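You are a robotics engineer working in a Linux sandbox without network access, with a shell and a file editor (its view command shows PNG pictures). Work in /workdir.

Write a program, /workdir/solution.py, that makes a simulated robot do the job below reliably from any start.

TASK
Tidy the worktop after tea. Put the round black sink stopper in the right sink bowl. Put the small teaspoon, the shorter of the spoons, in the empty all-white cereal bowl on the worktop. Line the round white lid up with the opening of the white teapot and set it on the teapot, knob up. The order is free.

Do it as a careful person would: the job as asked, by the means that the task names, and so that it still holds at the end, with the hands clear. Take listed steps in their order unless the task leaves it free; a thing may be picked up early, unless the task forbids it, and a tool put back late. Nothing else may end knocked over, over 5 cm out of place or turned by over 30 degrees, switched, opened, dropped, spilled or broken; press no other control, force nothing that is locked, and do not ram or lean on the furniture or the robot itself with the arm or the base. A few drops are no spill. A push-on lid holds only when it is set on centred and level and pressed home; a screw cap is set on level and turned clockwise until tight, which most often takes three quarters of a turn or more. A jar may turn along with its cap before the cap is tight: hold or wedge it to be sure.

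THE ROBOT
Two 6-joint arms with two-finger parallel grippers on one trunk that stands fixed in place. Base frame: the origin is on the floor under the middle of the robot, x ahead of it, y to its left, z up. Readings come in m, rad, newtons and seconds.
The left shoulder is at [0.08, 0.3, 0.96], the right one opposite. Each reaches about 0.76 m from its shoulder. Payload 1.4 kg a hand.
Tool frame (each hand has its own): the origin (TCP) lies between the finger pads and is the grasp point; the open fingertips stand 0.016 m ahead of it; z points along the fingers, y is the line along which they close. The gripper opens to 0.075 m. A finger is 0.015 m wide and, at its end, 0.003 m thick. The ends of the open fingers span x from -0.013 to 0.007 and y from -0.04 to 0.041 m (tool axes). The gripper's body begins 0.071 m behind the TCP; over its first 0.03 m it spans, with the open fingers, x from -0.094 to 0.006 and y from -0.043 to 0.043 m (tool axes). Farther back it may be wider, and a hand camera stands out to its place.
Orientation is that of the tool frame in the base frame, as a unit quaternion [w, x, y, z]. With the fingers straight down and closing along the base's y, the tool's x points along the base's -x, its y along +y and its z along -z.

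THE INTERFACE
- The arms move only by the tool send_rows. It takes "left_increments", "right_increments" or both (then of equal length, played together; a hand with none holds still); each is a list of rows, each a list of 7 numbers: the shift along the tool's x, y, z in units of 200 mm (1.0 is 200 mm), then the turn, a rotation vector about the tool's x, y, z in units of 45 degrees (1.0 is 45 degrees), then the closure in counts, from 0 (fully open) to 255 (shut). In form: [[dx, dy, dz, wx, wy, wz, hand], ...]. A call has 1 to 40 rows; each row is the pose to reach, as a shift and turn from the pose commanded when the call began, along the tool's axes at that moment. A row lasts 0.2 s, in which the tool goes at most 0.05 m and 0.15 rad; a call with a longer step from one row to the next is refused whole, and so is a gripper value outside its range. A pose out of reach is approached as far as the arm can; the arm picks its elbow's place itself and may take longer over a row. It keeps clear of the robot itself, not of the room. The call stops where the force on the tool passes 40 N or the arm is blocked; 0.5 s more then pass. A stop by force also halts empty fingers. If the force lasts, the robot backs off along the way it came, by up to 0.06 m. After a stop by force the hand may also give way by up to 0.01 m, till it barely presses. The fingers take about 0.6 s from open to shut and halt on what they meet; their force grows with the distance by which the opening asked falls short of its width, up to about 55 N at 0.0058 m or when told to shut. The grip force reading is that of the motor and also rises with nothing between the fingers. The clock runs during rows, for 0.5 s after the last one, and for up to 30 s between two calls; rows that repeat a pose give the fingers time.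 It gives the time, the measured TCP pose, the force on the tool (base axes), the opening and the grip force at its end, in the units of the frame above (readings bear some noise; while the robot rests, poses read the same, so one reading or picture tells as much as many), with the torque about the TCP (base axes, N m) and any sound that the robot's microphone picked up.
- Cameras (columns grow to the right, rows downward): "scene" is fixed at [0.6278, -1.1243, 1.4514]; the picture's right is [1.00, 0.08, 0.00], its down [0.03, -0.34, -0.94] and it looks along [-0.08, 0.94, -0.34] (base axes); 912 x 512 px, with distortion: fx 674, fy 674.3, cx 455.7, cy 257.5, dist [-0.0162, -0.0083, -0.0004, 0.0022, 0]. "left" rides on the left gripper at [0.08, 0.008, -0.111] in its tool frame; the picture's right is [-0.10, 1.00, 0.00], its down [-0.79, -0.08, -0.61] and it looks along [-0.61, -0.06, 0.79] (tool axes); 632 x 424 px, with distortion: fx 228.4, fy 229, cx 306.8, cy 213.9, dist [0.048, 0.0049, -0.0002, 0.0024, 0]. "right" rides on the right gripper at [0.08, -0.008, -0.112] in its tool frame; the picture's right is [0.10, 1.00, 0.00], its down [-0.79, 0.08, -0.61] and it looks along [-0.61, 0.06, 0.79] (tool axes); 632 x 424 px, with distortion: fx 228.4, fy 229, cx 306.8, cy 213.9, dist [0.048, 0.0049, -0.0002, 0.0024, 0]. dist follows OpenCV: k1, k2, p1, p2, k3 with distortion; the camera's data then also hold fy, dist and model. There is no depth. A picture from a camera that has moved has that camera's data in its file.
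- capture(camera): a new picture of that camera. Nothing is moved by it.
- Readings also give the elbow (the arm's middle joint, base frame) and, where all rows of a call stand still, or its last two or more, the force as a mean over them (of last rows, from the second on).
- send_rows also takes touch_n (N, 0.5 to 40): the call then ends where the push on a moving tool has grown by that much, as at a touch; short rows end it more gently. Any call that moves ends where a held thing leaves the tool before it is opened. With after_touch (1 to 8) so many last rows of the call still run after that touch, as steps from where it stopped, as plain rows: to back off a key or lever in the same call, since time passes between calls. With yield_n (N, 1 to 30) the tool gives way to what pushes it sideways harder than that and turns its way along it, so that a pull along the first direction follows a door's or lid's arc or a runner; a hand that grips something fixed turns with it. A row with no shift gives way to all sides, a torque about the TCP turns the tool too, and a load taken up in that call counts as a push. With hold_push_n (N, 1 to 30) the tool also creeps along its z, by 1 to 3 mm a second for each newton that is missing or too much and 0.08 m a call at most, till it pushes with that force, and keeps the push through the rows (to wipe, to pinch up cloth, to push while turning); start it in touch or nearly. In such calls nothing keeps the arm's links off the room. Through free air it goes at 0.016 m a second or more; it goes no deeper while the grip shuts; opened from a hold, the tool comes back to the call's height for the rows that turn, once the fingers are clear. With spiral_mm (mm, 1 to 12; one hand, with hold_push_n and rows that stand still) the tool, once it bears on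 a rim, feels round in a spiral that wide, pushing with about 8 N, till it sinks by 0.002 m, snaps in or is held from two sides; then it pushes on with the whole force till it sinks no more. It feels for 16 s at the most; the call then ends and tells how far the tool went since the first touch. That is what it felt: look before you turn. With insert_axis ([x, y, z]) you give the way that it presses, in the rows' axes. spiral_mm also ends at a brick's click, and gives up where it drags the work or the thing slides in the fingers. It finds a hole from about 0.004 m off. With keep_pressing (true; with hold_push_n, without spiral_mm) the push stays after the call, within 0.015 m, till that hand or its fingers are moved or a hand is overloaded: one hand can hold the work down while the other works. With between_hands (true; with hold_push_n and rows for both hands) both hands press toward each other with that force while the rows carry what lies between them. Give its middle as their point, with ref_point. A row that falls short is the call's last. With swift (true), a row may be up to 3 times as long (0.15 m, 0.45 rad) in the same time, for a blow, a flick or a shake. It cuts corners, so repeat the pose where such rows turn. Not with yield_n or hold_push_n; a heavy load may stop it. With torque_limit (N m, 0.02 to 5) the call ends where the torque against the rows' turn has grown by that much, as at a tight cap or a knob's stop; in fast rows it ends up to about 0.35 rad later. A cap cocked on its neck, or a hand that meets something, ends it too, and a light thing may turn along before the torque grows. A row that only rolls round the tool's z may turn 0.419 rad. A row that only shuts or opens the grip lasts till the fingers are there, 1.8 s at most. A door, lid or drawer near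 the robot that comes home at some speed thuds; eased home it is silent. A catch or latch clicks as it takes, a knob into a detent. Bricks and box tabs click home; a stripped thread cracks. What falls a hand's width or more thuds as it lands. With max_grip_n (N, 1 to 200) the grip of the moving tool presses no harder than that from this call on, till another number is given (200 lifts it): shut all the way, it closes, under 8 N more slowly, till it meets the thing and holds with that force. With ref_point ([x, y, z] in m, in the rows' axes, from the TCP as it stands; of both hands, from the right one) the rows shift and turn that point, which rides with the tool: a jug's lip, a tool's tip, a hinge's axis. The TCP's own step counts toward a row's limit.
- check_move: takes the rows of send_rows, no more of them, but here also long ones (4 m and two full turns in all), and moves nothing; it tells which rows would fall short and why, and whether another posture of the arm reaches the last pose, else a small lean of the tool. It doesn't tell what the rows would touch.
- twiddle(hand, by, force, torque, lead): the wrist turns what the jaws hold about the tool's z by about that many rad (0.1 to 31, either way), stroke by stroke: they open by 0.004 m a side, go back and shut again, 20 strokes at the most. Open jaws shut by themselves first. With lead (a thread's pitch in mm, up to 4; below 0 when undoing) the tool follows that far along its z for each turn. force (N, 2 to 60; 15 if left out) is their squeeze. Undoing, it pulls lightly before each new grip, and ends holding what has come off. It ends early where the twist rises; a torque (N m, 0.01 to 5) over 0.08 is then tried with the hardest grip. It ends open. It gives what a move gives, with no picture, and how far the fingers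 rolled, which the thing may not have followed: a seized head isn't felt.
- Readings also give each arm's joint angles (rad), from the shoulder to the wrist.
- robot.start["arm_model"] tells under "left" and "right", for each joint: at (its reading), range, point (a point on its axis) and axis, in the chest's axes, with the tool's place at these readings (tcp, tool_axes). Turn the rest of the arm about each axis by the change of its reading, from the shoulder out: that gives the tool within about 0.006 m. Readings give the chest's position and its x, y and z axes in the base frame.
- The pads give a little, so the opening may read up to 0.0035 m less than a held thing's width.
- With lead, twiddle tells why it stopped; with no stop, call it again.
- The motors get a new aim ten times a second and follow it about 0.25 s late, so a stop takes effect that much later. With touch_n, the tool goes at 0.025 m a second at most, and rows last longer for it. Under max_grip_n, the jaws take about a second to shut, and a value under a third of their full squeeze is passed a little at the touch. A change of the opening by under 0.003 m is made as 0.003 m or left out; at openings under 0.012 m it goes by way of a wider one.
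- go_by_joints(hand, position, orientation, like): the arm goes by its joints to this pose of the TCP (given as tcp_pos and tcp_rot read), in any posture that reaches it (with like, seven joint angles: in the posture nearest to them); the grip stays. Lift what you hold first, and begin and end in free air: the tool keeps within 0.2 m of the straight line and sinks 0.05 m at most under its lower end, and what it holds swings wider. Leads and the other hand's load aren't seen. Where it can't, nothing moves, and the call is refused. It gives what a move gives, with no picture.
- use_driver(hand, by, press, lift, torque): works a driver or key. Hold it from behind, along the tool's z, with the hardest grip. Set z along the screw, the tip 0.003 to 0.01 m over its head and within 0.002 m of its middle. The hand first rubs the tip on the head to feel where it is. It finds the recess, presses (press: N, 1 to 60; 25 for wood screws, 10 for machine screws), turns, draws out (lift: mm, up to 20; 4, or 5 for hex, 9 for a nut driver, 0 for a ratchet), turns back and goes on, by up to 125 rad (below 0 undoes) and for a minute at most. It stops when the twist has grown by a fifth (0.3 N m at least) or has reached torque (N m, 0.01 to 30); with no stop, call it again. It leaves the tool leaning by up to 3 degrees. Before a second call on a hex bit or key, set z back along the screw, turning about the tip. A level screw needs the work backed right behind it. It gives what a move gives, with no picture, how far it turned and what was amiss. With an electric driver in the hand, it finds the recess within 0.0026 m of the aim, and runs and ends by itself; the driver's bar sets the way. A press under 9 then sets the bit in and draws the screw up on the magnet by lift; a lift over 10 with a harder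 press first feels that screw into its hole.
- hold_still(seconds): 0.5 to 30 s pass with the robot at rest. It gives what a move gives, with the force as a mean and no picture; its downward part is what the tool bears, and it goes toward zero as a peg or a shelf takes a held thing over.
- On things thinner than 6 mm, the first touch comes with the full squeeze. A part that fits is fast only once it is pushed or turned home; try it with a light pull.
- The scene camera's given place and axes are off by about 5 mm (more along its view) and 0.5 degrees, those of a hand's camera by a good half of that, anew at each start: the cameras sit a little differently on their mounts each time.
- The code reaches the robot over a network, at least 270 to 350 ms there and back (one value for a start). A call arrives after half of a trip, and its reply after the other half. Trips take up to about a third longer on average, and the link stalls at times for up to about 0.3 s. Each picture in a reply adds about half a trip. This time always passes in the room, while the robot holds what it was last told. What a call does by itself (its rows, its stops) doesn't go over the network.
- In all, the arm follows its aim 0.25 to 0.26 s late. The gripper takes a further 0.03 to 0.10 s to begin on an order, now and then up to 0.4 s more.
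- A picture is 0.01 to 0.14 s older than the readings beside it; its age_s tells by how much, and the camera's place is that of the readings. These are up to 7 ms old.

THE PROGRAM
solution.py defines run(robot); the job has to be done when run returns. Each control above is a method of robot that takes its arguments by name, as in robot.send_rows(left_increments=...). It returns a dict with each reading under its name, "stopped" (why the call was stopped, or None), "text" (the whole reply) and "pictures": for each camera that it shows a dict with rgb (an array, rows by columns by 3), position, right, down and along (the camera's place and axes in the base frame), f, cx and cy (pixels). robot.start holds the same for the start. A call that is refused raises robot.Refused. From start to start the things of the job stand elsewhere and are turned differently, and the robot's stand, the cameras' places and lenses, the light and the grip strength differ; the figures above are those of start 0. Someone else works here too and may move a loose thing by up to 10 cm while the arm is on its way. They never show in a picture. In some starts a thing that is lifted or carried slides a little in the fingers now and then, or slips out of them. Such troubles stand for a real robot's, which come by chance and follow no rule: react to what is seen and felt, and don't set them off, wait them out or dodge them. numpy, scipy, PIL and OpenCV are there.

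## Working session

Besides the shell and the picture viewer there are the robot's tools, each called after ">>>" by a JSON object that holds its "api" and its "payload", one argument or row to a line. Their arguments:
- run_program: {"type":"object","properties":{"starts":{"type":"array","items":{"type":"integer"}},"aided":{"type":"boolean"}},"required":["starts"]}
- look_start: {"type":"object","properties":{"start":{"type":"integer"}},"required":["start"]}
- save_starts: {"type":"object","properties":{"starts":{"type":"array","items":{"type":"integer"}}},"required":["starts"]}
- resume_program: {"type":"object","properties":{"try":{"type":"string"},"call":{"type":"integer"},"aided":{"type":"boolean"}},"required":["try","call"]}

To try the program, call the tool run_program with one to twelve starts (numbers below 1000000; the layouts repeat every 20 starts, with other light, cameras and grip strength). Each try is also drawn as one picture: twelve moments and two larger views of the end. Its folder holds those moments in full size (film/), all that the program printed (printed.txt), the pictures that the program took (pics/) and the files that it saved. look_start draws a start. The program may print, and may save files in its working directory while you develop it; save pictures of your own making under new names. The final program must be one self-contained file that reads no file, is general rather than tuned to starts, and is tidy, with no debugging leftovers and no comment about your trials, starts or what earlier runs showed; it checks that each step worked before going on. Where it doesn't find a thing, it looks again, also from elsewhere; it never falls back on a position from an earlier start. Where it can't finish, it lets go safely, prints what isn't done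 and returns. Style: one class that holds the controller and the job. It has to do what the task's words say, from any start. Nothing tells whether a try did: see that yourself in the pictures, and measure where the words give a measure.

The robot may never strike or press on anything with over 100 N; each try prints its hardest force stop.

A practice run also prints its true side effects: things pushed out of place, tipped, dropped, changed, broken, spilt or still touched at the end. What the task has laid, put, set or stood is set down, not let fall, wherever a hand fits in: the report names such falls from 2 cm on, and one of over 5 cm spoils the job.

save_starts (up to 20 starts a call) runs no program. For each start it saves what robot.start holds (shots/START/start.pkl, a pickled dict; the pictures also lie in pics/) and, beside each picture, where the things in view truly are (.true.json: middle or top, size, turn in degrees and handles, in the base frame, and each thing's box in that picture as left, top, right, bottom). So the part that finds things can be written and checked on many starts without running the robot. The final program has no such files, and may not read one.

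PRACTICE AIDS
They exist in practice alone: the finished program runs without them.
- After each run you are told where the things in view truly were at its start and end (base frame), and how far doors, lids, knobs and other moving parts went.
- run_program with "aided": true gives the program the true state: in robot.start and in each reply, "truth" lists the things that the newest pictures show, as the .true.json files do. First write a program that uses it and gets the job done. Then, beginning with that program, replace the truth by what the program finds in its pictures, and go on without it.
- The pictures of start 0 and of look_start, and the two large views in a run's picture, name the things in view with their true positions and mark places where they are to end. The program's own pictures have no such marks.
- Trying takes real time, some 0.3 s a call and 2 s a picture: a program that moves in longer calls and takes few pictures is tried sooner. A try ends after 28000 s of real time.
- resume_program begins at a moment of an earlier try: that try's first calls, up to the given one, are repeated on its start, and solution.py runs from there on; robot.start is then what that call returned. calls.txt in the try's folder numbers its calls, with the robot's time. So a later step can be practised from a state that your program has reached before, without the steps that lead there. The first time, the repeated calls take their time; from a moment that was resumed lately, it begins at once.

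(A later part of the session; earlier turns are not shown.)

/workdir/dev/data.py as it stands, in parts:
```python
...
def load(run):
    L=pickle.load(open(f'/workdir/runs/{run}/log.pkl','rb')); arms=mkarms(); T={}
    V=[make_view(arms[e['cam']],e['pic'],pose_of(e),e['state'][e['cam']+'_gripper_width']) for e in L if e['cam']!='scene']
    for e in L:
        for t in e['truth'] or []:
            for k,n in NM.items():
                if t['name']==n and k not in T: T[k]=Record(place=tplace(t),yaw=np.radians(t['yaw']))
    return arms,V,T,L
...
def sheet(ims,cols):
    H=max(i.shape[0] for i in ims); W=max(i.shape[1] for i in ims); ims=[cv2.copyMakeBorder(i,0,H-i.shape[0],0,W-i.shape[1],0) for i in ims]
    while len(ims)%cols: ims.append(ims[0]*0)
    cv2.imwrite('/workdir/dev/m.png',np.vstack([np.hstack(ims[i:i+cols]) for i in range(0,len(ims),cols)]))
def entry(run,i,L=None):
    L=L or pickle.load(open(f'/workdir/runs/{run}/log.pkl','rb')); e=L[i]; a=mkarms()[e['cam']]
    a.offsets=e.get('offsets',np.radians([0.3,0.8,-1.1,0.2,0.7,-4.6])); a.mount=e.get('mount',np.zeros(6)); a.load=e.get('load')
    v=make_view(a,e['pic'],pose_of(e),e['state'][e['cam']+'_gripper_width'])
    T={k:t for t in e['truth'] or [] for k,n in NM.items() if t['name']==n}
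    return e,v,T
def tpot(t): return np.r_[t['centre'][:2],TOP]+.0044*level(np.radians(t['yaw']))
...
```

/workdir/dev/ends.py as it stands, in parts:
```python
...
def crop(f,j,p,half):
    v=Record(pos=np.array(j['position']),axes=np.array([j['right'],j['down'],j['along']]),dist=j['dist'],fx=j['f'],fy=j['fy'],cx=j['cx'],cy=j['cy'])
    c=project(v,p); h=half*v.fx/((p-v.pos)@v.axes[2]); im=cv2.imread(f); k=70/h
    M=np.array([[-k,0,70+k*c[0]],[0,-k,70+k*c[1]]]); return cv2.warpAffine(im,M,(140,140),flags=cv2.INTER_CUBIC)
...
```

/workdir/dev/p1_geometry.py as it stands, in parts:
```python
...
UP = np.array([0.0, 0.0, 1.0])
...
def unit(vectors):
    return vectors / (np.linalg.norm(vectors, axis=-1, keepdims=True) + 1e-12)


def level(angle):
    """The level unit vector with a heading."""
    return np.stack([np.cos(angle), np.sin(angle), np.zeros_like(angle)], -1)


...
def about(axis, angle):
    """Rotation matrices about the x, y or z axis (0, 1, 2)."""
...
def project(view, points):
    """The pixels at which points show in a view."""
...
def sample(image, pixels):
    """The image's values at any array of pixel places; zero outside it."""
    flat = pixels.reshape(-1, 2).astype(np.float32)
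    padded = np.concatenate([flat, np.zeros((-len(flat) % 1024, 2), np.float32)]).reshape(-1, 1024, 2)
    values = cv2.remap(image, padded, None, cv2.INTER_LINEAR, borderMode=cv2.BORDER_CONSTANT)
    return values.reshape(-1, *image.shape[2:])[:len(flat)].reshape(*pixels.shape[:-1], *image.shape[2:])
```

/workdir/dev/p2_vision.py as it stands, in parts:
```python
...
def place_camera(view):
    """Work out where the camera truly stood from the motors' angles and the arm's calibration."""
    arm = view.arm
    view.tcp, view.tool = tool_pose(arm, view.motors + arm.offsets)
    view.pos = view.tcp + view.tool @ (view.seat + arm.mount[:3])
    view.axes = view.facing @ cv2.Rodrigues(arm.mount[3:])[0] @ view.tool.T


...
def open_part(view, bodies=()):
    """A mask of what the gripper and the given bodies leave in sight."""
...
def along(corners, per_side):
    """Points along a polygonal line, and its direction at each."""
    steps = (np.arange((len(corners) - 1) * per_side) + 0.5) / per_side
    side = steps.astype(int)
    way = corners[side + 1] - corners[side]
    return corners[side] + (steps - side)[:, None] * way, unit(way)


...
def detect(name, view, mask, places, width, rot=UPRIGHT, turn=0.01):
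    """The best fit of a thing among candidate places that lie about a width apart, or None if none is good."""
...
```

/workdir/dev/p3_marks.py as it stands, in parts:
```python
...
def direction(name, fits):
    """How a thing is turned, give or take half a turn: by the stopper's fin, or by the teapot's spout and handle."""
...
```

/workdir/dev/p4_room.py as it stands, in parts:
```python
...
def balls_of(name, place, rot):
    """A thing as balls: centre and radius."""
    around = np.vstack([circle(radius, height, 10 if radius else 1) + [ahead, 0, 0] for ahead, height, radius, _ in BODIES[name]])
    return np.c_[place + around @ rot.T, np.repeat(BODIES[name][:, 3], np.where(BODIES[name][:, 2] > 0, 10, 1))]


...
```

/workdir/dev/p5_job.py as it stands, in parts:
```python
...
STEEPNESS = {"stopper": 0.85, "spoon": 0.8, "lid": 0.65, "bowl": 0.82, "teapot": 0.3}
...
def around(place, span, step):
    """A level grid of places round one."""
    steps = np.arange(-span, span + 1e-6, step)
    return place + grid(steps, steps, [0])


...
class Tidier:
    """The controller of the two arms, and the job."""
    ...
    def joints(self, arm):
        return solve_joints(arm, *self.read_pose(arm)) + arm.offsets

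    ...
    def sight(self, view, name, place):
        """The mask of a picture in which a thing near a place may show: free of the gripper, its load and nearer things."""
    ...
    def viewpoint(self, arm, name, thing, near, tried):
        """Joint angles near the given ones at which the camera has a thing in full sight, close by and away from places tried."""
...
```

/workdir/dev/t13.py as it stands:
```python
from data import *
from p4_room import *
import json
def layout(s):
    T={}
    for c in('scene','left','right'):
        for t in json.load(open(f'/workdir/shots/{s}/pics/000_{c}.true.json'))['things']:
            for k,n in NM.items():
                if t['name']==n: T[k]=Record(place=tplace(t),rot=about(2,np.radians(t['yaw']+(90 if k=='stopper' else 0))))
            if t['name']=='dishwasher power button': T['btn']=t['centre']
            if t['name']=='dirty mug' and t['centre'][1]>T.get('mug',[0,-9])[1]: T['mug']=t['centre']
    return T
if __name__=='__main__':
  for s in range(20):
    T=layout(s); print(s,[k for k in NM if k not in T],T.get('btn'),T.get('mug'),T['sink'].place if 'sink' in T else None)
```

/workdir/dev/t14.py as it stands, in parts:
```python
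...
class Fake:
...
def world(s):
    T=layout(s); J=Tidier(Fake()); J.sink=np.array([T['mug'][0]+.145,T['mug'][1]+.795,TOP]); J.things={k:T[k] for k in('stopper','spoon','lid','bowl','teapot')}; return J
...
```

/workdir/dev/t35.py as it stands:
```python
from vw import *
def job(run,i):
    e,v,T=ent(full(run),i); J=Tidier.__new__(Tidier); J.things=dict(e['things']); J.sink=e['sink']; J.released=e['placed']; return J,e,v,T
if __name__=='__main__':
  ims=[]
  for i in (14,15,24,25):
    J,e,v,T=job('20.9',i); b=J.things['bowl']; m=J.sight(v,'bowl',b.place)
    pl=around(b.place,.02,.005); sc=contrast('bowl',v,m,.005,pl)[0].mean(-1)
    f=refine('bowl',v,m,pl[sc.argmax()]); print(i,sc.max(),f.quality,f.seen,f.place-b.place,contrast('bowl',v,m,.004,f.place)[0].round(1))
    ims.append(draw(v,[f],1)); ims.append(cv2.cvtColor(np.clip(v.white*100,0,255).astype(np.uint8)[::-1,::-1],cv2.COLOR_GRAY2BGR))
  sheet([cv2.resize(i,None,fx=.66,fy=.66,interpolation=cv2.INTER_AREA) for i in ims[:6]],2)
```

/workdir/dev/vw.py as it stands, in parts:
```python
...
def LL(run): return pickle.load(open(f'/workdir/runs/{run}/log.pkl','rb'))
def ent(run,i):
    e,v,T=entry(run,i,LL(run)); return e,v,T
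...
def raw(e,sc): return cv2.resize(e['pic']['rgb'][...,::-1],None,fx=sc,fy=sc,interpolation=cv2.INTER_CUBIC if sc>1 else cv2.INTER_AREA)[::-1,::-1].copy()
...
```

```bash
cd /workdir/dev; cat data.py | head -60; cat > t55.py <<'E'
# teapot direction from single logged pictures
from vw import *
import t14,glob
from multiprocessing import Pool
def work(run):
    L=LL(run); out=[]
    for i in range(8,len(L)):
        e,v,T=ent(run,i)
        if 'teapot' not in T or 'teapot' not in e['things'] or e['load']: continue
        J=Tidier(t14.Fake()); J.sink=e['sink']; J.things=dict(e['things']); th=J.things['teapot']
        if np.linalg.norm(th.place-v.pos)>.5: continue
        m=J.sight(v,'teapot',th.place)
        if sample(m,project(v,balls_of('teapot',th.place,th.rot)[:,:3])).mean()<.9: continue
        f=detect('teapot',v,m,around(th.place,.02,.005),.005)
        if not f or f.quality<.5: continue
        r=direction('teapot',[f]); y=(np.degrees(np.arctan2(r[1,0],r[0,0]))-T['teapot']['yaw']+90)%180-90
        ray=v.pos-th.place; az=(np.degrees(np.arctan2(ray[1],ray[0]))-T['teapot']['yaw']+90)%180-90
        out.append((run,i,unit(ray)[2],np.linalg.norm(ray),az,y,T['teapot']['yaw'],f.place))
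    return out
if __name__=='__main__':
    runs=[d.split('/')[-2] for d in sorted(glob.glob('/workdir/runs/02[0-5]_*/log.pkl'))]
    with Pool(2) as p: R=sum(p.map(work,runs,1),[])
    pickle.dump(R,open('t55.pkl','wb'))
    A=np.array([r[2:6] for r in R])
    for lo,hi in((0,.4),(.4,.5),(.5,.6),(.6,.7),(.7,.8),(.8,1)):
        for a0,a1 in((0,35),(35,91)):
            s=(A[:,0]>=lo)&(A[:,0]<hi)&(abs(A[:,2])>=a0)&(abs(A[:,2])<a1)
            if s.any(): print(lo,hi,'az',a0,s.sum(),np.percentile(abs(A[s,3]),[50,80,95,100]).round())
E
time python t55.py
```

```text
import sys,pickle,glob,time; sys.path.insert(0,'/workdir/dev')
from p2_vision import *
np.set_printoptions(suppress=True,precision=3,linewidth=200)
NM={'stopper':'sink stopper','lid':'teapot lid','bowl':'cereal bowl','teapot':'teapot','spoon':'teaspoon','sink':'right sink bowl'}
def mkarms(): return {n:Record(name=n,base=np.array([.06,y,.96]),offsets=np.zeros(6),mount=np.zeros(6)) for n,y in(('right',-.3),('left',.3))}
def pose_of(e):
    s=e['state']; h=e['cam']; w,x,y,z=s[h+'_tcp_rot']; return np.array(s[h+'_tcp_pos']),Rotation.from_quat([x,y,z,w]).as_matrix()
def tplace(t):
    if t['name']=='right sink bowl': return np.r_[t['top'][:2],TOP]
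    p=np.r_[t['centre'][:2],t['centre'][2]-t['size'][2]/2]
    if abs(p[2]-TOP)<.0015: p[2]=TOP
    if t['name']=='teapot': p=p+.0044*level(np.radians(t['yaw']))
    return p
def load(run):
    L=pickle.load(open(f'/workdir/runs/{run}/log.pkl','rb')); arms=mkarms(); T={}
    V=[make_view(arms[e['cam']],e['pic'],pose_of(e),e['state'][e['cam']+'_gripper_width']) for e in L if e['cam']!='scene']
    for e in L:
        for t in e['truth'] or []:
            for k,n in NM.items():
                if t['name']==n and k not in T: T[k]=Record(place=tplace(t),yaw=np.radians(t['yaw']))
    return arms,V,T,L
RUNS=['009_start1']+[f'010_start{s}' for s in(0,3,6,9,12,16,17,19)]
def draw(v,fits,scale=1,mask=True):
    im=np.clip(v.rgb[...,::-1]*130,0,255).astype(np.uint8)
    if mask: im[open_part(v)<.5]//=2
    im=cv2.resize(im,None,fx=scale,fy=scale,interpolation=cv2.INTER_CUBIC if scale>1 else cv2.INTER_AREA)
    for f in fits:
        pl=true_place(f); rot=v.axes.T@f.axes@f.rot; e,a,found,seen=find_edges(f.name,v,v.grey*0+1,2,pl,rot); u=project(v,contour(f.name,v,pl,rot)[0]); ok=found&(abs(((u-e)*a).sum(1))<.8)
        for p,o in zip((u+.5)*scale-.5,ok): cv2.circle(im,(int(p[0]*16),int(p[1]*16)),14,(0,200,0) if o else (0,0,255),-1,cv2.LINE_AA,4)
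    return im[::-1,::-1].copy()
def sheet(ims,cols):
    H=max(i.shape[0] for i in ims); W=max(i.shape[1] for i in ims); ims=[cv2.copyMakeBorder(i,0,H-i.shape[0],0,W-i.shape[1],0) for i in ims]
    while len(ims)%cols: ims.append(ims[0]*0)
    cv2.imwrite('/workdir/dev/m.png',np.vstack([np.hstack(ims[i:i+cols]) for i in range(0,len(ims),cols)]))
def entry(run,i,L=None):
    L=L or pickle.load(open(f'/workdir/runs/{run}/log.pkl','rb')); e=L[i]; a=mkarms()[e['cam']]
    a.offsets=e.get('offsets',np.radians([0.3,0.8,-1.1,0.2,0.7,-4.6])); a.mount=e.get('mount',np.zeros(6)); a.load=e.get('load')
    v=make_view(a,e['pic'],pose_of(e),e['state'][e['cam']+'_gripper_width'])
    T={k:t for t in e['truth'] or [] for k,n in NM.items() if t['name']==n}
    return e,v,T
def tpot(t): return np.r_[t['centre'][:2],TOP]+.0044*level(np.radians(t['yaw']))
def crop(im,v,p,w,h,scale):
    u=(np.array(v.grey.shape[::-1])-project(v,p))*scale; return cv2.getRectSubPix(im,(int(w*scale),int(h*scale)),tuple(map(float,u)))
0 0.4 az 0 19 [12. 28. 38. 54.]
0 0.4 az 35 3 [63. 73. 77. 79.]
0.4 0.5 az 0 4 [36. 44. 54. 57.]
0.4 0.5 az 35 1 [60. 60. 60. 60.]
0.6 0.7 az 0 1 [10. 10. 10. 10.]
0.6 0.7 az 35 2 [68. 68. 68. 68.]
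0.7 0.8 az 0 9 [ 6.  6. 54. 86.]
0.7 0.8 az 35 6 [ 9.  9. 11. 12.]
real	0m5.427s
user	0m9.246s
sys	0m0.892s
```

```bash
cd /workdir/dev; cat > t56.py <<'E'
# how steeply can a far teapot be seen
from t14 import *
import t35
V=t35.job('24.120',18)[2]
for s,d in((10,[.042,.034,0]),(6,[.08,0,0]),(0,[.07,.03,0]),(7,[.09,0,0])):
  for st in(.85,):
    J=world(s); th=J.things['teapot']; th.place=th.place+d; J.things.pop('stopper'); J.things.pop('spoon'); STEEPNESS['teapot']=st
    for arm in J.arms:
        v=Record(**vars(V)); v.arm=arm; arm.view=v
        if arm.name!=V.arm.name: v.seat=v.seat*[1,-1,1]; v.facing=v.facing*[1,-1,1]*[[-1],[1],[1]]
        v.motors=J.joints(arm); place_camera(v)
        q=J.viewpoint(arm,'teapot',th,J.joints(arm),[]); v.motors=q; place_camera(v); ray=v.pos-th.place
        print(s,arm.name,th.place.round(2),q.round(2),v.pos.round(2),f'steep {unit(ray)[2]:.2f} d {np.linalg.norm(ray):.2f} az {np.degrees(np.arctan2(ray[1],-ray[0])):.0f}')
E
python t56.py
```

```text
10 right [ 0.78 -0.03  0.91] [0.2  0.39 1.16 0.36 1.32 1.44] [ 0.47 -0.08  1.22] steep 0.70 d 0.44 az -10
10 left [ 0.78 -0.03  0.91] [-0.44  0.33  1.09  0.4   1.65  1.47] [0.54 0.21 1.27] steep 0.73 d 0.49 az 44
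6 right [ 0.82 -0.03  0.91] [-0.01  0.36  1.21  0.44  1.09  1.96] [ 0.5  -0.17  1.27] steep 0.71 d 0.51 az -24
6 left [ 0.82 -0.03  0.91] [-0.29  0.29  1.25  0.34  1.82  1.81] [0.57 0.25 1.27] steep 0.69 d 0.52 az 48
0 right [0.77 0.02 0.91] [ 0.45  0.46  1.11  0.43  1.53 -1.24] [ 0.55 -0.19  1.17] steep 0.65 d 0.40 az -44
0 left [0.77 0.02 0.91] [-0.4   0.27  1.33  0.52  1.67  1.75] [0.54 0.22 1.22] steep 0.72 d 0.44 az 41
7 right [0.78 0.02 0.91] [0.31 0.35 1.17 0.64 1.5  1.57] [ 0.45 -0.04  1.21] steep 0.65 d 0.45 az -11
7 left [0.78 0.02 0.91] [-0.41  0.22  1.19  0.48  1.56  1.54] [0.51 0.24 1.28] steep 0.72 d 0.51 az 39
```

```bash
cd /workdir/dev; cat > t57.py <<'E'
from vw import *
R=pickle.load(open('t55.pkl','rb')); R=sorted(R,key=lambda r:r[2]); ims=[]
for r in R[::2][:24]:
    e,v,T=ent(r[0],r[1]); sc=r[3]/.3*1.15; im=crop(raw(e,sc),v,r[7]+.06*UP,210/sc,190/sc,sc); im=cv2.resize(im,(210,190))
    cv2.putText(im,f's{r[2]:.2f} d{r[3]:.2f} y{r[6]:.0f} e{r[5]:.0f}',(2,12),0,.4,(0,0,255),1); ims.append(im)
sheet(ims,6)
E
python t57.py; cat p2_vision.py
```

```text
from p1_geometry import *

# Fitting outlines to pictures, and calibrating on them

# The worktop's cut-out round the right sink bowl, from its middle.
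CUT_OUT = np.pad([[-.186, .2], [-.186, .12], [-.186, .04], [-.1854, -.03], [-.1835, -.072], [-.177, -.112], [-.164, -.1395],
                  [-.144, -.1625], [-.12, -.1755], [-.075, -.183], [.005, -.185], [.075, -.179], [.1145, -.172], [.144, -.158],
                  [.168, -.133], [.182, -.102], [.189, -.062], [.19, .023]], ((0, 0), (0, 1)))
# Round edges: radius and height of a ring, how far the edge lies outside that ring, on which side it is darker,
# and from which angle to which it shows, counted from the camera's side. They are the stopper's dish, the teapot's
# mouth from above and its rim from the side, the lid from below, and the seam under the domed lid on the teapot.
ARCS = {"dish": np.array([[.0213, .0123, 0, -1, -3.05, 3.05], [.0379, .016, 0, 1, -3.05, 3.05]]),
        "mouth": np.array([[.0416, .1162, -.0027, -1, -3.05, 3.05]]),
        "rim": np.array([[.0411, .1162, -.0027, -1, -1.5, 1.5], [.0403, .1162, .0027, 1, 1.2, 5.08]]),
        "underside": np.array([[.0351, .0015, -.0014, -1, -1.5, 1.5], [.0351, .0015, .0014, -1, 1.2, 5.08],
                               [.0412, .0076, .0015, -1, .6, 1.8], [.0412, .0076, .0015, -1, -1.8, -.6]]),
        "seam": np.array([[.0412, .0108, .0015, 1, -1.6, 1.6]])}
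DARK = ("stopper", "sink", "worktop", "fingers", "underside", "dish")
UPRIGHT = np.eye(3)


def place_camera(view):
    """Work out where the camera truly stood from the motors' angles and the arm's calibration."""
    arm = view.arm
    view.tcp, view.tool = tool_pose(arm, view.motors + arm.offsets)
    view.pos = view.tcp + view.tool @ (view.seat + arm.mount[:3])
    view.axes = view.facing @ cv2.Rodrigues(arm.mount[3:])[0] @ view.tool.T


def both_fingers(points, opening):
    one = points + [0, opening / 2, 0]
    return [one, one * [1, -1, 1]]


def make_view(arm, picture, pose, opening):
    """A hand camera's picture with its place on the tool, as a grey image and as one that sets white off from beige."""
    pos, rot = pose
    rgb = cv2.GaussianBlur(picture["rgb"].astype(np.float32), (0, 0), 0.7)
    balanced = rgb / np.median(rgb[:len(rgb) // 2], axis=(0, 1))
    view = Record(arm=arm, motors=solve_joints(arm, pos, rot), opening=opening, rgb=balanced,
                  white=2 * balanced[..., 2] + 0.5 * balanced[..., 1] - 1.5 * balanced[..., 0], grey=balanced.mean(-1),
                  seat=(picture["position"] - pos) @ rot, dist=picture["dist"],
                  facing=np.array([picture["right"], picture["down"], picture["along"]]) @ rot,
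                  fx=picture["f"], fy=picture["fy"], cx=picture["cx"], cy=picture["cy"])
    place_camera(view)
    return view


def open_part(view, bodies=()):
    """A mask of what the gripper and the given bodies leave in sight."""
    mask = np.pad(np.ones(np.subtract(view.grey.shape, 6), np.float32), 3)
    gripper = both_fingers(np.vstack([FINGER_OUTLINE, FINGER_ROOT]), view.opening) + [PALM]
    for points in [view.tcp + part @ view.tool.T for part in gripper] + list(bodies):
        hull = cv2.convexHull(np.rint(project(view, points)).astype(np.int32))
        cv2.fillConvexPoly(mask, hull, 0)
        cv2.polylines(mask, [hull], True, 0, 6)
    return mask


def along(corners, per_side):
    """Points along a polygonal line, and its direction at each."""
    steps = (np.arange((len(corners) - 1) * per_side) + 0.5) / per_side
    side = steps.astype(int)
    way = corners[side + 1] - corners[side]
    return corners[side] + (steps - side)[:, None] * way, unit(way)


def circle(radius, height, count=24):
    return radius * level((np.arange(count) + 0.5) * 2 * np.pi / count) + height * UP


def solid(name, place):
    """Points on the surface of a turned thing that stands at a place."""
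    return np.vstack([circle(radius, height) for radius, height in PROFILES[name]]) + place


def silhouette(profile, eye, count):
    """Outline points and outward normals of a convex turned shape, seen from one or many places in its own frame."""
    radius, height = profile.T
    sight = unit(UP * height.mean() - eye)
    across = unit(np.cross(sight, UP + [1e-6, 0, 0]))
    steep = np.abs(sight[..., 2:])
    flat = np.minimum(1, steep + np.ptp(height) / (2 * radius.max()) * np.sqrt(1 - steep ** 2) + 0.03)
    angle = (np.arange(count)[:, None] + 0.5) * 2 * np.pi / count
    normal = out = unit(across * flat * np.cos(angle) + np.cross(across, sight) * np.sin(angle))
    for _ in range(3):
        spoke = normal * [1, 1, 0]
        best = (np.linalg.norm(spoke, axis=-1, keepdims=True) * radius + normal[..., 2:] * height).argmax(-1)[..., None]
        points = unit(spoke) * radius[best] + UP * height[best]
        normal = out - sight * (((points - eye) * out).sum(-1) / ((points - eye) * sight).sum(-1))[..., None]
    return points, unit(normal)


def arcs(table, eye, count):
    """Outline points of rounded rims, seen from one or many places in their own frame, and the way to the darker side."""
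    pieces = [np.linspace(row, row[[0, 1, 2, 3, 5, 4]], int(count * (row[5] - row[4]) / 8)) for row in table]
    radius, height, tube, side, angle, _ = np.vstack(pieces).T[..., None]
    spoke = level(np.arctan2(eye[..., 1], eye[..., 0]) + angle[:, 0])
    core = radius * spoke + height * UP
    outward = unit(np.cross(np.cross(UP, spoke), eye - core))
    outward *= np.sign(eye[..., 2:] - height)
    return core + tube * outward, side * outward


def contour(name, view, place, rot=UPRIGHT, count=72):
    """Points on the edges that a thing shows to the camera, with the way to each edge's darker side."""
    place = place[..., None, :]
    eye = (view.pos - place) @ rot
    if name == "fingers":
        (points, ways), (others, other_ways) = (along(side, 4) for side in both_fingers(FINGER_OUTLINE, view.opening))
        points = np.vstack([points, others])
        darker = unit(np.cross(points - eye, np.vstack([ways, -other_ways])))
    elif name in ("sink", "worktop"):
        lines = [along(CUT_OUT, count // 16), along(np.array([[FRONT_EDGE, -.72, 0], [FRONT_EDGE, .2, 0]]), count)]
        points, ways = lines[0] if name == "sink" else np.concatenate(lines, 1)
        darker = unit(np.cross(eye - points, ways))
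    elif name in ARCS:
        points, darker = arcs(ARCS[name], eye, count)
        if name == "seam":
            dome = np.array(silhouette(PROFILES["lid"], eye, count))[..., :count // 2, :]
            points, darker = np.concatenate([(points, darker), dome], -2)
    else:
        points, darker = silhouette(PROFILES[name], eye, count)
        darker = -darker if name in DARK else darker
        if name == "teapot" and view.pos[2] > TOP + 0.22:
            points, darker = np.concatenate([(points, darker), arcs(ARCS["mouth"], eye, count)], -2)
    back = np.swapaxes(rot, -1, -2)
    return place + points @ back, darker @ back


def brightness(name, view):
    return view.grey if name in DARK else view.white


def contrast(name, view, mask, width, place, rot=UPRIGHT):
    """How well the contour parts bright from dark, -1 to 1 at each point that is in sight; and which those are."""
    points, darker = contour(name, view, place, rot, 32)
    pixels = project(view, np.stack([points - width * darker, points + width * darker]))
    bright, dark = sample(brightness(name, view), pixels)
    seen = sample(mask, pixels).min(0) > 0.99
    return seen * np.tanh((bright - dark) / (0.06 * (abs(bright) + abs(dark)) + 0.02)), seen


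def find_edges(name, view, mask, reach, place, rot):
    """The nearest clear edge across each contour point: its pixel, the way across it, whether found, whether in sight."""
    points, darker = contour(name, view, place, rot)
    pixels = project(view, points)
    tangent = unit(project(view, points + 1e-3 * unit(np.cross(darker, points - view.pos))) - pixels)
    across = tangent[:, ::-1] * [1, -1]
    across *= np.sign(((project(view, points + 1e-3 * darker) - pixels) * across).sum(-1))[:, None]
    steps = np.arange(-reach - 1, reach + 1.01, 0.25)
    line = pixels[:, None] + steps[:, None] * across[:, None]
    values = np.mean([sample(brightness(name, view), line + shift * tangent[:, None]) for shift in (-1, 0, 1)], 0)
    drop = (values[:, :-8] - values[:, 8:]) / (abs(values[:, :-8]) + abs(values[:, 8:]) + 0.2).mean(1, keepdims=True)
    best = (drop / (1 + (steps[4:-4] / (1.5 * reach)) ** 2)).argmax(1)
    rows = np.arange(len(best))
    near = np.clip(best[:, None] + np.arange(-3, 4), 0, drop.shape[1] - 1)
    best = near[rows, drop[rows[:, None], near].argmax(1)]
    seen = (sample(mask, line) > 0.99).all(1)
    found = seen & (drop[rows, best] > 0.01) & (best > 0) & (best < drop.shape[1] - 1)
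    return line[rows, best + 4], across, found, seen


def refine(name, view, mask, place, rot=UPRIGHT, reach=6, shift=0.03, turn=0.01):
    """Fit a thing's contour to the picture's edges, letting it shift and turn by about so much."""
    prior = np.diag(np.repeat([shift, turn], 3) ** -2.0)
    change, blur = np.zeros(6), max(1, 0.0013 * view.fx / np.linalg.norm(place - view.pos)) if name in PROFILES else 1
    for reach in np.geomspace(reach, 2 * blur, 4):
        turned = Rotation.from_rotvec(change[3:]).as_matrix() @ rot
        edges, across, found, seen = find_edges(name, view, mask, reach, place + change[:3], turned)
        weights = found / 0.5 ** 2
        for _ in range(4):
            trials = change + 2e-4 * np.eye(7, 6, -1)
            points = contour(name, view, place + trials[:, :3], Rotation.from_rotvec(trials[:, 3:]).as_matrix() @ rot)[0]
            misses = ((project(view, points) - edges) * across).sum(-1)
            slope = (misses[1:] - misses[0]) / 2e-4
            sureness = (slope * weights) @ slope.T
            step = -np.linalg.solve(sureness + prior, (slope * weights) @ misses[0] + prior @ change)
            change, miss = change + step, misses[0] + step @ slope
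            weights = found / 0.5 ** 2 / (1 + (miss / (0.25 * reach)) ** 2)
    place, rot = place + change[:3], Rotation.from_rotvec(change[3:]).as_matrix() @ rot
    parted, tested = contrast(name, view, mask, 0.004 if name in PROFILES or name in ("sink", "worktop") else 0.001, place, rot)
    quality = (found & (abs(miss) < 0.8 * blur)).sum() / max(seen.sum(), 1) * parted.sum() / max(tested.sum(), 1)
    return Record(name=name, view=view, eye=view.pos, axes=view.axes, place=place, rot=rot, sureness=sureness,
                  seen=seen.mean(), quality=quality, worth=quality * np.sqrt(seen.mean()))


def detect(name, view, mask, places, width, rot=UPRIGHT, turn=0.01):
    """The best fit of a thing among candidate places that lie about a width apart, or None if none is good."""
    if name in PROFILES:
        pixels = project(view, places + rot @ UP * PROFILES[name][:, 1].mean())
        places = places[((pixels > 0) & (pixels < mask.shape[::-1])).all(1)]
    if not len(places):
        return None
    scores = np.concatenate([contrast(name, view, mask, width, part, rot)[0].mean(-1)
                             for part in np.array_split(places, len(places) // 3000 + 1)])
    fits = []
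    while len(fits) < 3 and scores.max() > 0.1:
        place = places[scores.argmax()]
        scores[np.linalg.norm(places - place, axis=1) < 3 * width] = -1
        for size in width * np.array([0.7, 0.5, 0.35, 0.35]) if name in PROFILES else []:
            trials = place + size * grid(*[[0, -1, 1]] * 3)
            place = trials[contrast(name, view, mask, size, trials, rot)[0].mean(-1).argmax()]
        reach = np.clip(1.2 * width * view.fx / np.linalg.norm(place - view.pos), 3, 10)
        fits.append(refine(name, view, mask, place, rot, reach, turn=turn))
    good = [fit for fit in fits if fit.seen > (0.2 if name == "worktop" else 0.4) and fit.quality > 0.38
            and np.linalg.norm(places - fit.place, axis=1).min() < 0.012 + 2 * width]
    return max(good, key=lambda fit: fit.worth, default=None)


def true_place(fit):
    """Where a fit lies under the present calibration."""
    return fit.view.pos + (fit.place - fit.eye) @ fit.axes.T @ fit.view.axes


def calibrate(arms, sightings):
    """Find the joint offsets and camera mounts with which all sightings of a thing meet, upright on the worktop."""
    keys = list(dict.fromkeys(fit.key for fit in sightings))
    views = list({id(fit.view): fit.view for fit in sightings}.values())
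    which = [keys.index(fit.key) for fit in sightings]
    eye, axes, place, rot, sureness = (np.array([vars(fit)[field] for fit in sightings])
                                       for field in ("eye", "axes", "place", "rot", "sureness"))
    spread = 2 * np.linalg.inv(sureness + 4 * np.eye(6)) + np.diag([0, 0, 0, 1, 1, 1]) * 0.006 ** 2
    ray = place - eye
    spread[:, :3, :3] += (0.012 ** 2 * ray[:, :, None] * ray[:, None]
                          + (0.0007 + 0.002 * np.linalg.norm(ray, axis=1))[:, None, None] ** 2 * np.eye(3))
    weights = np.linalg.inv(np.linalg.cholesky(spread))
    doubt = np.r_[np.radians([1.5, 1.5, 2, 2.5, 2.5, 3]), [0.0015] * 3, np.radians([0.4] * 3)]
    usual = np.array([np.r_[np.zeros(6), arm.finger_shift, np.zeros(3)] for arm in arms])

    def landmarks(values):
        return np.c_[values[24:].reshape(-1, 2) / 100, np.full(len(keys), TOP)]

    def misses(values, softness):
        for arm, own in zip(arms, usual + values[:24].reshape(2, 12) * doubt):
            arm.offsets, arm.mount = own[:6], own[6:]
        for view in views:
            place_camera(view)
        back = axes.transpose(0, 2, 1) @ [fit.view.axes for fit in sightings]
        rays = landmarks(values)[which] - [fit.view.pos for fit in sightings]
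        skew = back @ rot.transpose(0, 2, 1)
        errors = np.c_[(back @ rays[..., None])[..., 0] - ray, (skew - skew.transpose(0, 2, 1))[:, [2, 0, 1], [1, 2, 0]] / 2]
        errors = (weights @ errors[..., None])[..., 0]
        size = (errors ** 2).sum(1, keepdims=True) / softness ** 2 + 1e-9
        return np.r_[values[:24], (errors * np.sqrt(np.log1p(size) / size)).ravel()]

    spots = np.array([np.median([true_place(fit) for fit in sightings if fit.key == key], 0) for key in keys])
    values = np.r_[(([np.r_[arm.offsets, arm.mount] for arm in arms] - usual) / doubt).ravel(), 100 * spots[:, :2].ravel()]
    for softness in (8, 2.5):
        values = least_squares(misses, values, method="lm", xtol=1e-4, ftol=1e-4, args=(softness,)).x
    misses(values, softness)
    return dict(zip(keys, landmarks(values)))


def find_mount(arm, views):
    """How far the camera sits from its given place, going by where it sees its own fingers."""
    shifts = grid(*[np.arange(-0.009, 0.0091, 0.001)] * 3)
    whole = np.ones_like(views[0].grey)
    scores = sum(contrast("fingers", view, whole, 0.001, view.tcp + shifts @ view.tool.T, view.tool)[0].sum(-1) for view in views)
    fits = [refine("fingers", view, whole, view.tcp + view.tool @ shifts[scores.argmax()], view.tool, 2.5, 0.003, 1e-5) for view in views]
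    weights = [fit.rot.T @ fit.sureness[:3, :3] @ fit.rot * fit.quality ** 4 + np.eye(3) for fit in fits]
    arm.finger_shift = np.linalg.solve(sum(weights), sum(w @ ((fit.view.tcp - fit.place) @ fit.rot) for w, fit in zip(weights, fits)))
    arm.mount = np.r_[arm.finger_shift, np.zeros(3)]
```

View /workdir/dev/m.png

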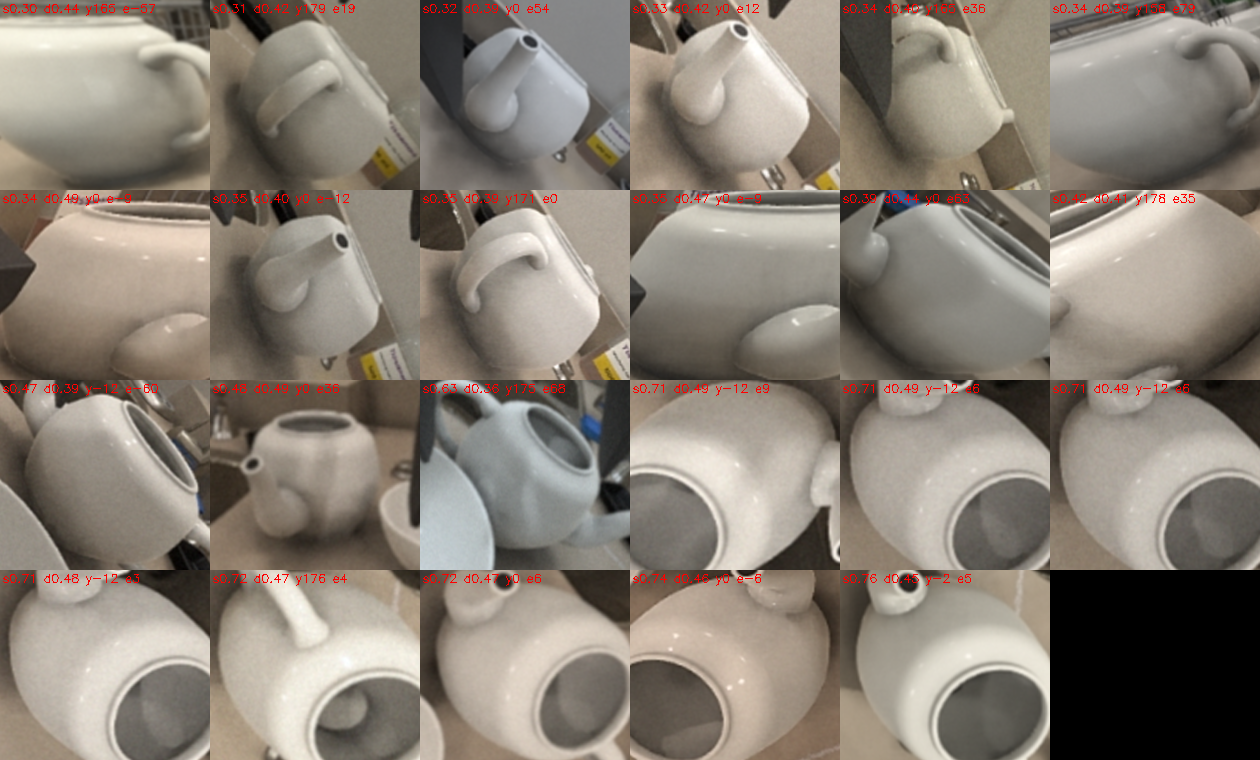

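```bash
cd /workdir/dev; cat > t58.py <<'E'
# dataset: teapot fits with true yaw (survey views recalibrated + later views)
from vw import *
import t14,glob
from multiprocessing import Pool
def work(run):
    L=LL(run); out=[]
    if len(L)<12 or 'teapot' not in L[8]['things']: return []
    cal={}
    for e in L[8:]: cal.setdefault(e['cam'],(e['offsets'],e['mount']))
    yaw=None
    for i,e in enumerate(L):
        if e['cam'] not in cal or (i>=8 and 'teapot' not in e['things']): continue
        if i<8: e=dict(e,offsets=cal[e['cam']][0],mount=cal[e['cam']][1],things=L[8]['things'],sink=L[8]['sink'])
        e,v,T=entry(run,0,[e])
        if 'teapot' not in T: continue
        J=Tidier(t14.Fake()); J.sink=e['sink']; J.things=dict(e['things']); th=J.things['teapot']
        if np.linalg.norm(th.place-v.pos)>.7 or np.linalg.norm(th.place-tpot(T['teapot']))>.025: continue
        m=J.sight(v,'teapot',th.place)
        f=detect('teapot',v,m,around(th.place,.02,.005),.005)
        if not f or f.quality<.45: continue
        v.grey=v.grey.astype(np.float16); v.white=v.white.astype(np.float16); v.rgb=None
        out.append(Record(run=run,i=i,fit=f,yaw=np.radians(T['teapot']['yaw']),loaded=bool(e['load']),tag=e['tag']))
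    return out
if __name__=='__main__':
    runs=[d.split('/')[-2] for d in sorted(glob.glob('/workdir/runs/0[12][0-9]_*/log.pkl')) if int(d.split('/')[-2][:3])>=19]
    with Pool(2) as p: R=sum(p.map(work,runs,1),[])
    pickle.dump(R,open('t58.pkl','wb')); print(len(runs),len(R),sum(r.i<8 for r in R))
E
time python t58.py; ls -la t58.pkl
cat > t59.py <<'E'
# average the pictures on the teapot's plane to read off handle and spout
from vw import *
R=pickle.load(open('t58.pkl','rb')); acc=[]
a,z=np.meshgrid(np.arange(-.15,.15,.0005),np.arange(.14,-.02,-.0005))
for r in R:
    v=r.fit.view; c=r.fit.place; d=level(r.yaw); ray=unit(v.pos-c-.06*UP); s=abs(ray@np.cross(UP,d))
    if s<.45: continue
    px=project(v,(c+a[...,None]*d+z[...,None]*UP).reshape(-1,3)).reshape(*a.shape,2).astype(np.float32)
    acc.append((s,cv2.remap(v.white.astype(np.float32),px[...,0],px[...,1],cv2.INTER_LINEAR)))
acc.sort(key=lambda x:-x[0]); print(len(acc),[round(x[0],2) for x in acc[:40:4]])
ims=[]
for part in (acc[:12],acc[:60]):
    im=np.median([x[1]/np.percentile(x[1][100:220,240:360],70) for x in part],0); im=cv2.cvtColor(np.clip(im*210,0,255).astype(np.uint8),cv2.COLOR_GRAY2BGR)
    im=cv2.resize(im,None,fx=2,fy=2)
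    for x in np.arange(-.14,.15,.02): cv2.line(im,(int((x+.15)/.00025),0),(int((x+.15)/.00025),640),(255,0,0) if abs(x)>1e-6 else (0,0,255),1)
    for h in np.arange(0,.14,.02): cv2.line(im,(0,int((.14-h)/.00025)),(1200,int((.14-h)/.00025)),(255,0,0),1)
    ims.append(im)
cv2.imwrite('m.png',ims[1])
E
python t59.py
```

```text
38 454 244
-rw-r--r-- 1 agent agent 487407843 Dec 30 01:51 t58.pkl
201 [np.float64(0.92), np.float64(0.89), np.float64(0.87), np.float64(0.85), np.float64(0.81), np.float64(0.79), np.float64(0.76), np.float64(0.73), np.float64(0.72), np.float64(0.7)]
real	0m21.490s
user	0m39.388s
sys	0m1.773s
```

View /workdir/dev/m.png

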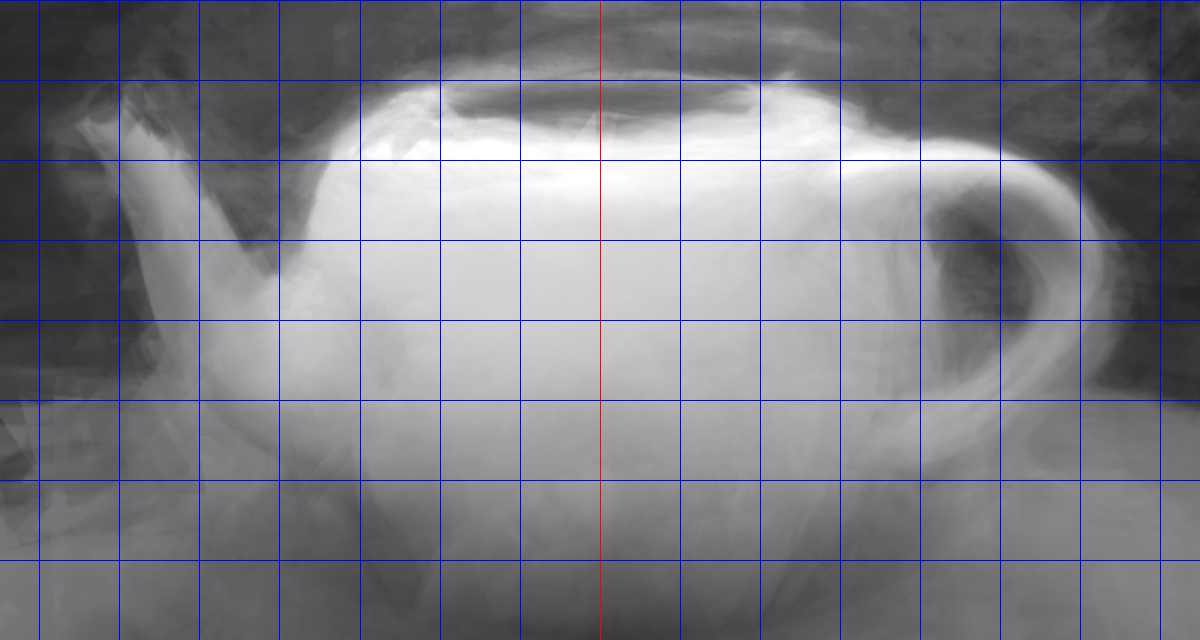

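```bash
cd /workdir/dev; cat > t60.py <<'E'
from vw import *
import collections
R=pickle.load(open('t58.pkl','rb'))
for r in R: v=r.fit.view; v.grey=v.grey.astype(np.float32); v.white=v.white.astype(np.float32)
SPOUT=np.array([[-.091,.052,.017],[-.098,.063,.014],[-.104,.08,.0115],[-.111,.096,.0095],[-.121,.111,.008]])
HANDLE=np.array([[.072,.098,.009],[.088,.099,.009],[.104,.093,.009],[.115,.079,.009],[.116,.062,.009],[.103,.044,.009],[.082,.03,.009]])
Y=np.radians(np.arange(0,360,3))
def score(f,mode,dl=.003,sat=.06,img='white'):
    view,place=f.view,f.place; rots=about(2,Y)[:,::1,::2].transpose(0,2,1)
    pts,ways=np.concatenate([along(t,3) for t in(SPOUT,HANDLE)],1)
    core=place+pts[:,:2]@rots; side=unit(np.cross(ways[:,:2]@rots,view.pos-core))
    off=np.array([[-1,-1],[1,1]])[...,None]*(pts[:,2]+np.array([-dl,dl])[:,None])
    px=project(view,core+side*off[:,:,None,:,None]); I=sample(getattr(view,img),px)
    e=np.tanh((I[:,0]-I[:,1])/(sat*(abs(I[:,0])+abs(I[:,1]))+.02))
    ray=unit(view.pos-core); c=place+.06*UP-core; t=(c*ray).sum(-1); hidden=(t>0)&(np.linalg.norm(c-t[...,None]*ray,axis=-1)<.068)
    seen=~hidden*sample(open_part(view),px).min((0,1))
    front=np.linalg.norm(c-t[...,None]*ray,axis=-1)<.068
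    if mode=='signed': s=e.mean(0)
    if mode=='smin': s=e.min(0)
    if mode=='abs': s=abs(e).mean(0)
    if mode=='amin': s=abs(e).min(0)
    if mode=='mix': s=np.where(front,abs(e).mean(0),e.mean(0))
    return (s*seen).sum(-1)/len(pts)
def err(s,yaw,m=180): return (np.degrees(Y[s.argmax()]-yaw)+m/2)%m-m/2
if __name__=='__main__':
  for mode,dl,sat in [(m,.003,.06) for m in('signed','smin','abs','amin','mix')]+[('signed',.004,.03),('signed',.002,.03),('signed',.003,.12),('mix',.003,.03)]:
    S=[score(r.fit,mode,dl,sat) for r in R]; G=collections.defaultdict(list)
    for r,s in zip(R,S):
        if r.i<8: G[r.run].append((r,s))
    multi=np.array([err(sum(s for r,s in g),g[0][0].yaw,360) for g in G.values()])
    st=np.array([unit(r.fit.view.pos-r.fit.place)[2] for r in R]); d=np.array([np.linalg.norm(r.fit.view.pos-r.fit.place) for r in R]); E=np.array([abs(err(s,r.yaw)) for r,s in zip(R,S)])
    print(mode,dl,sat,'survey',np.percentile(abs(multi),[50,90,100]).round(),' | '.join(f'{lo}: n{((st>=lo)&(st<hi)).sum()} {np.percentile(E[(st>=lo)&(st<hi)],[50,90,100]).round()} bad{(E[(st>=lo)&(st<hi)]>10).mean():.2f}' for lo,hi in((0,.45),(.45,.62),(.62,1))))
E
time python t60.py
```

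```text
signed 0.003 0.06 survey [  0.   1. 101.] 0: n163 [ 9. 71. 90.] bad0.42 | 0.45: n97 [ 9. 57. 81.] bad0.43 | 0.62: n194 [ 1. 33. 81.] bad0.14
smin 0.003 0.06 survey [  0.   6. 101.] 0: n163 [ 9. 37. 81.] bad0.49 | 0.45: n97 [ 9. 39. 78.] bad0.48 | 0.62: n194 [ 2. 42. 90.] bad0.23
abs 0.003 0.06 survey [ 0.  1. 54.] 0: n163 [21. 79. 87.] bad0.66 | 0.45: n97 [24. 81. 90.] bad0.70 | 0.62: n194 [ 1. 54. 86.] bad0.27
amin 0.003 0.06 survey [ 0.  1. 54.] 0: n163 [15. 78. 89.] bad0.54 | 0.45: n97 [ 6. 78. 90.] bad0.48 | 0.62: n194 [ 1. 54. 90.] bad0.28
mix 0.003 0.06 survey [0. 1. 1.] 0: n163 [ 4. 52. 87.] bad0.42 | 0.45: n97 [ 3. 53. 84.] bad0.41 | 0.62: n194 [ 1. 32. 81.] bad0.13
signed 0.004 0.03 survey [ 0.  4. 12.] 0: n163 [10. 68. 88.] bad0.50 | 0.45: n97 [ 9. 46. 85.] bad0.47 | 0.62: n194 [ 3. 42. 90.] bad0.23
signed 0.002 0.03 survey [  0.   1. 101.] 0: n163 [ 9. 78. 90.] bad0.47 | 0.45: n97 [ 9. 69. 89.] bad0.47 | 0.62: n194 [ 1. 31. 90.] bad0.14
signed 0.003 0.12 survey [0. 1. 1.] 0: n163 [ 4. 63. 88.] bad0.35 | 0.45: n97 [ 6. 59. 87.] bad0.37 | 0.62: n194 [ 0. 10. 81.] bad0.10
mix 0.003 0.03 survey [0. 1. 6.] 0: n163 [14. 52. 87.] bad0.53 | 0.45: n97 [12. 49. 78.] bad0.52 | 0.62: n194 [ 2. 42. 87.] bad0.19
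real	0m9.613s
user	0m7.321s
sys	0m2.431s
```

```bash
cd /workdir/dev; cat > t61.py <<'E'
from t60 import *
for mode,dl,sat in [(m,dl,sat) for m in('signed','mix') for dl,sat in((.003,.12),(.003,.2),(.003,.35),(.004,.2),(.002,.2))]:
    S=[score(r.fit,mode,dl,sat) for r in R]; G=collections.defaultdict(list)
    for r,s in zip(R,S):
        if r.i<8: G[r.run].append((r,s))
    ratio=[]; pair=[]
    for g in G.values():
        s=sum(s for r,s in g); dv=abs((np.degrees(Y-g[0][0].yaw)+90)%180-90); ratio.append(s[dv>12].max()/s[dv<5].max())
        pair+=[abs(err(a[1]+b[1]+c[1],a[0].yaw)) for i,a in enumerate(g) for j,b in enumerate(g[:i]) for c in g[:j]]
    st=np.array([unit(r.fit.view.pos-r.fit.place)[2] for r in R]); E=np.array([abs(err(s,r.yaw)) for r,s in zip(R,S)])
    print(mode,dl,sat,'rival/true',np.percentile(ratio,[50,90,100]).round(2),f'triples bad {(np.array(pair)>6).mean():.3f}',' | '.join(f'{lo}: n{((st>=lo)&(st<hi)).sum()} bad{(E[(st>=lo)&(st<hi)]>10).mean():.2f}' for lo,hi in((0,.45),(.45,.62),(.62,.8),(.8,1))))
E
time python t61.py
```

```text
signed 0.003 0.12 rival/true [0.16 0.43 0.92] triples bad 0.058 0: n163 bad0.35 | 0.45: n97 bad0.37 | 0.62: n185 bad0.09 | 0.8: n9 bad0.22
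signed 0.003 0.2 rival/true [0.15 0.36 0.76] triples bad 0.034 0: n163 bad0.30 | 0.45: n97 bad0.33 | 0.62: n185 bad0.08 | 0.8: n9 bad0.11
signed 0.003 0.35 rival/true [0.15 0.32 0.71] triples bad 0.021 0: n163 bad0.27 | 0.45: n97 bad0.31 | 0.62: n185 bad0.08 | 0.8: n9 bad0.11
signed 0.004 0.2 rival/true [0.17 0.42 0.88] triples bad 0.047 0: n163 bad0.31 | 0.45: n97 bad0.34 | 0.62: n185 bad0.09 | 0.8: n9 bad0.22
signed 0.002 0.2 rival/true [0.14 0.33 0.69] triples bad 0.022 0: n163 bad0.30 | 0.45: n97 bad0.35 | 0.62: n185 bad0.08 | 0.8: n9 bad0.11
mix 0.003 0.12 rival/true [0.21 0.36 0.57] triples bad 0.010 0: n163 bad0.38 | 0.45: n97 bad0.24 | 0.62: n185 bad0.09 | 0.8: n9 bad0.11
mix 0.003 0.2 rival/true [0.18 0.31 0.6 ] triples bad 0.005 0: n163 bad0.32 | 0.45: n97 bad0.18 | 0.62: n185 bad0.08 | 0.8: n9 bad0.11
mix 0.003 0.35 rival/true [0.16 0.26 0.64] triples bad 0.005 0: n163 bad0.27 | 0.45: n97 bad0.18 | 0.62: n185 bad0.08 | 0.8: n9 bad0.11
mix 0.004 0.2 rival/true [0.2  0.35 0.66] triples bad 0.010 0: n163 bad0.36 | 0.45: n97 bad0.23 | 0.62: n185 bad0.09 | 0.8: n9 bad0.22
mix 0.002 0.2 rival/true [0.16 0.26 0.56] triples bad 0.005 0: n163 bad0.29 | 0.45: n97 bad0.18 | 0.62: n185 bad0.08 | 0.8: n9 bad0.11
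real	0m13.304s
user	0m9.203s
sys	0m3.300s
```

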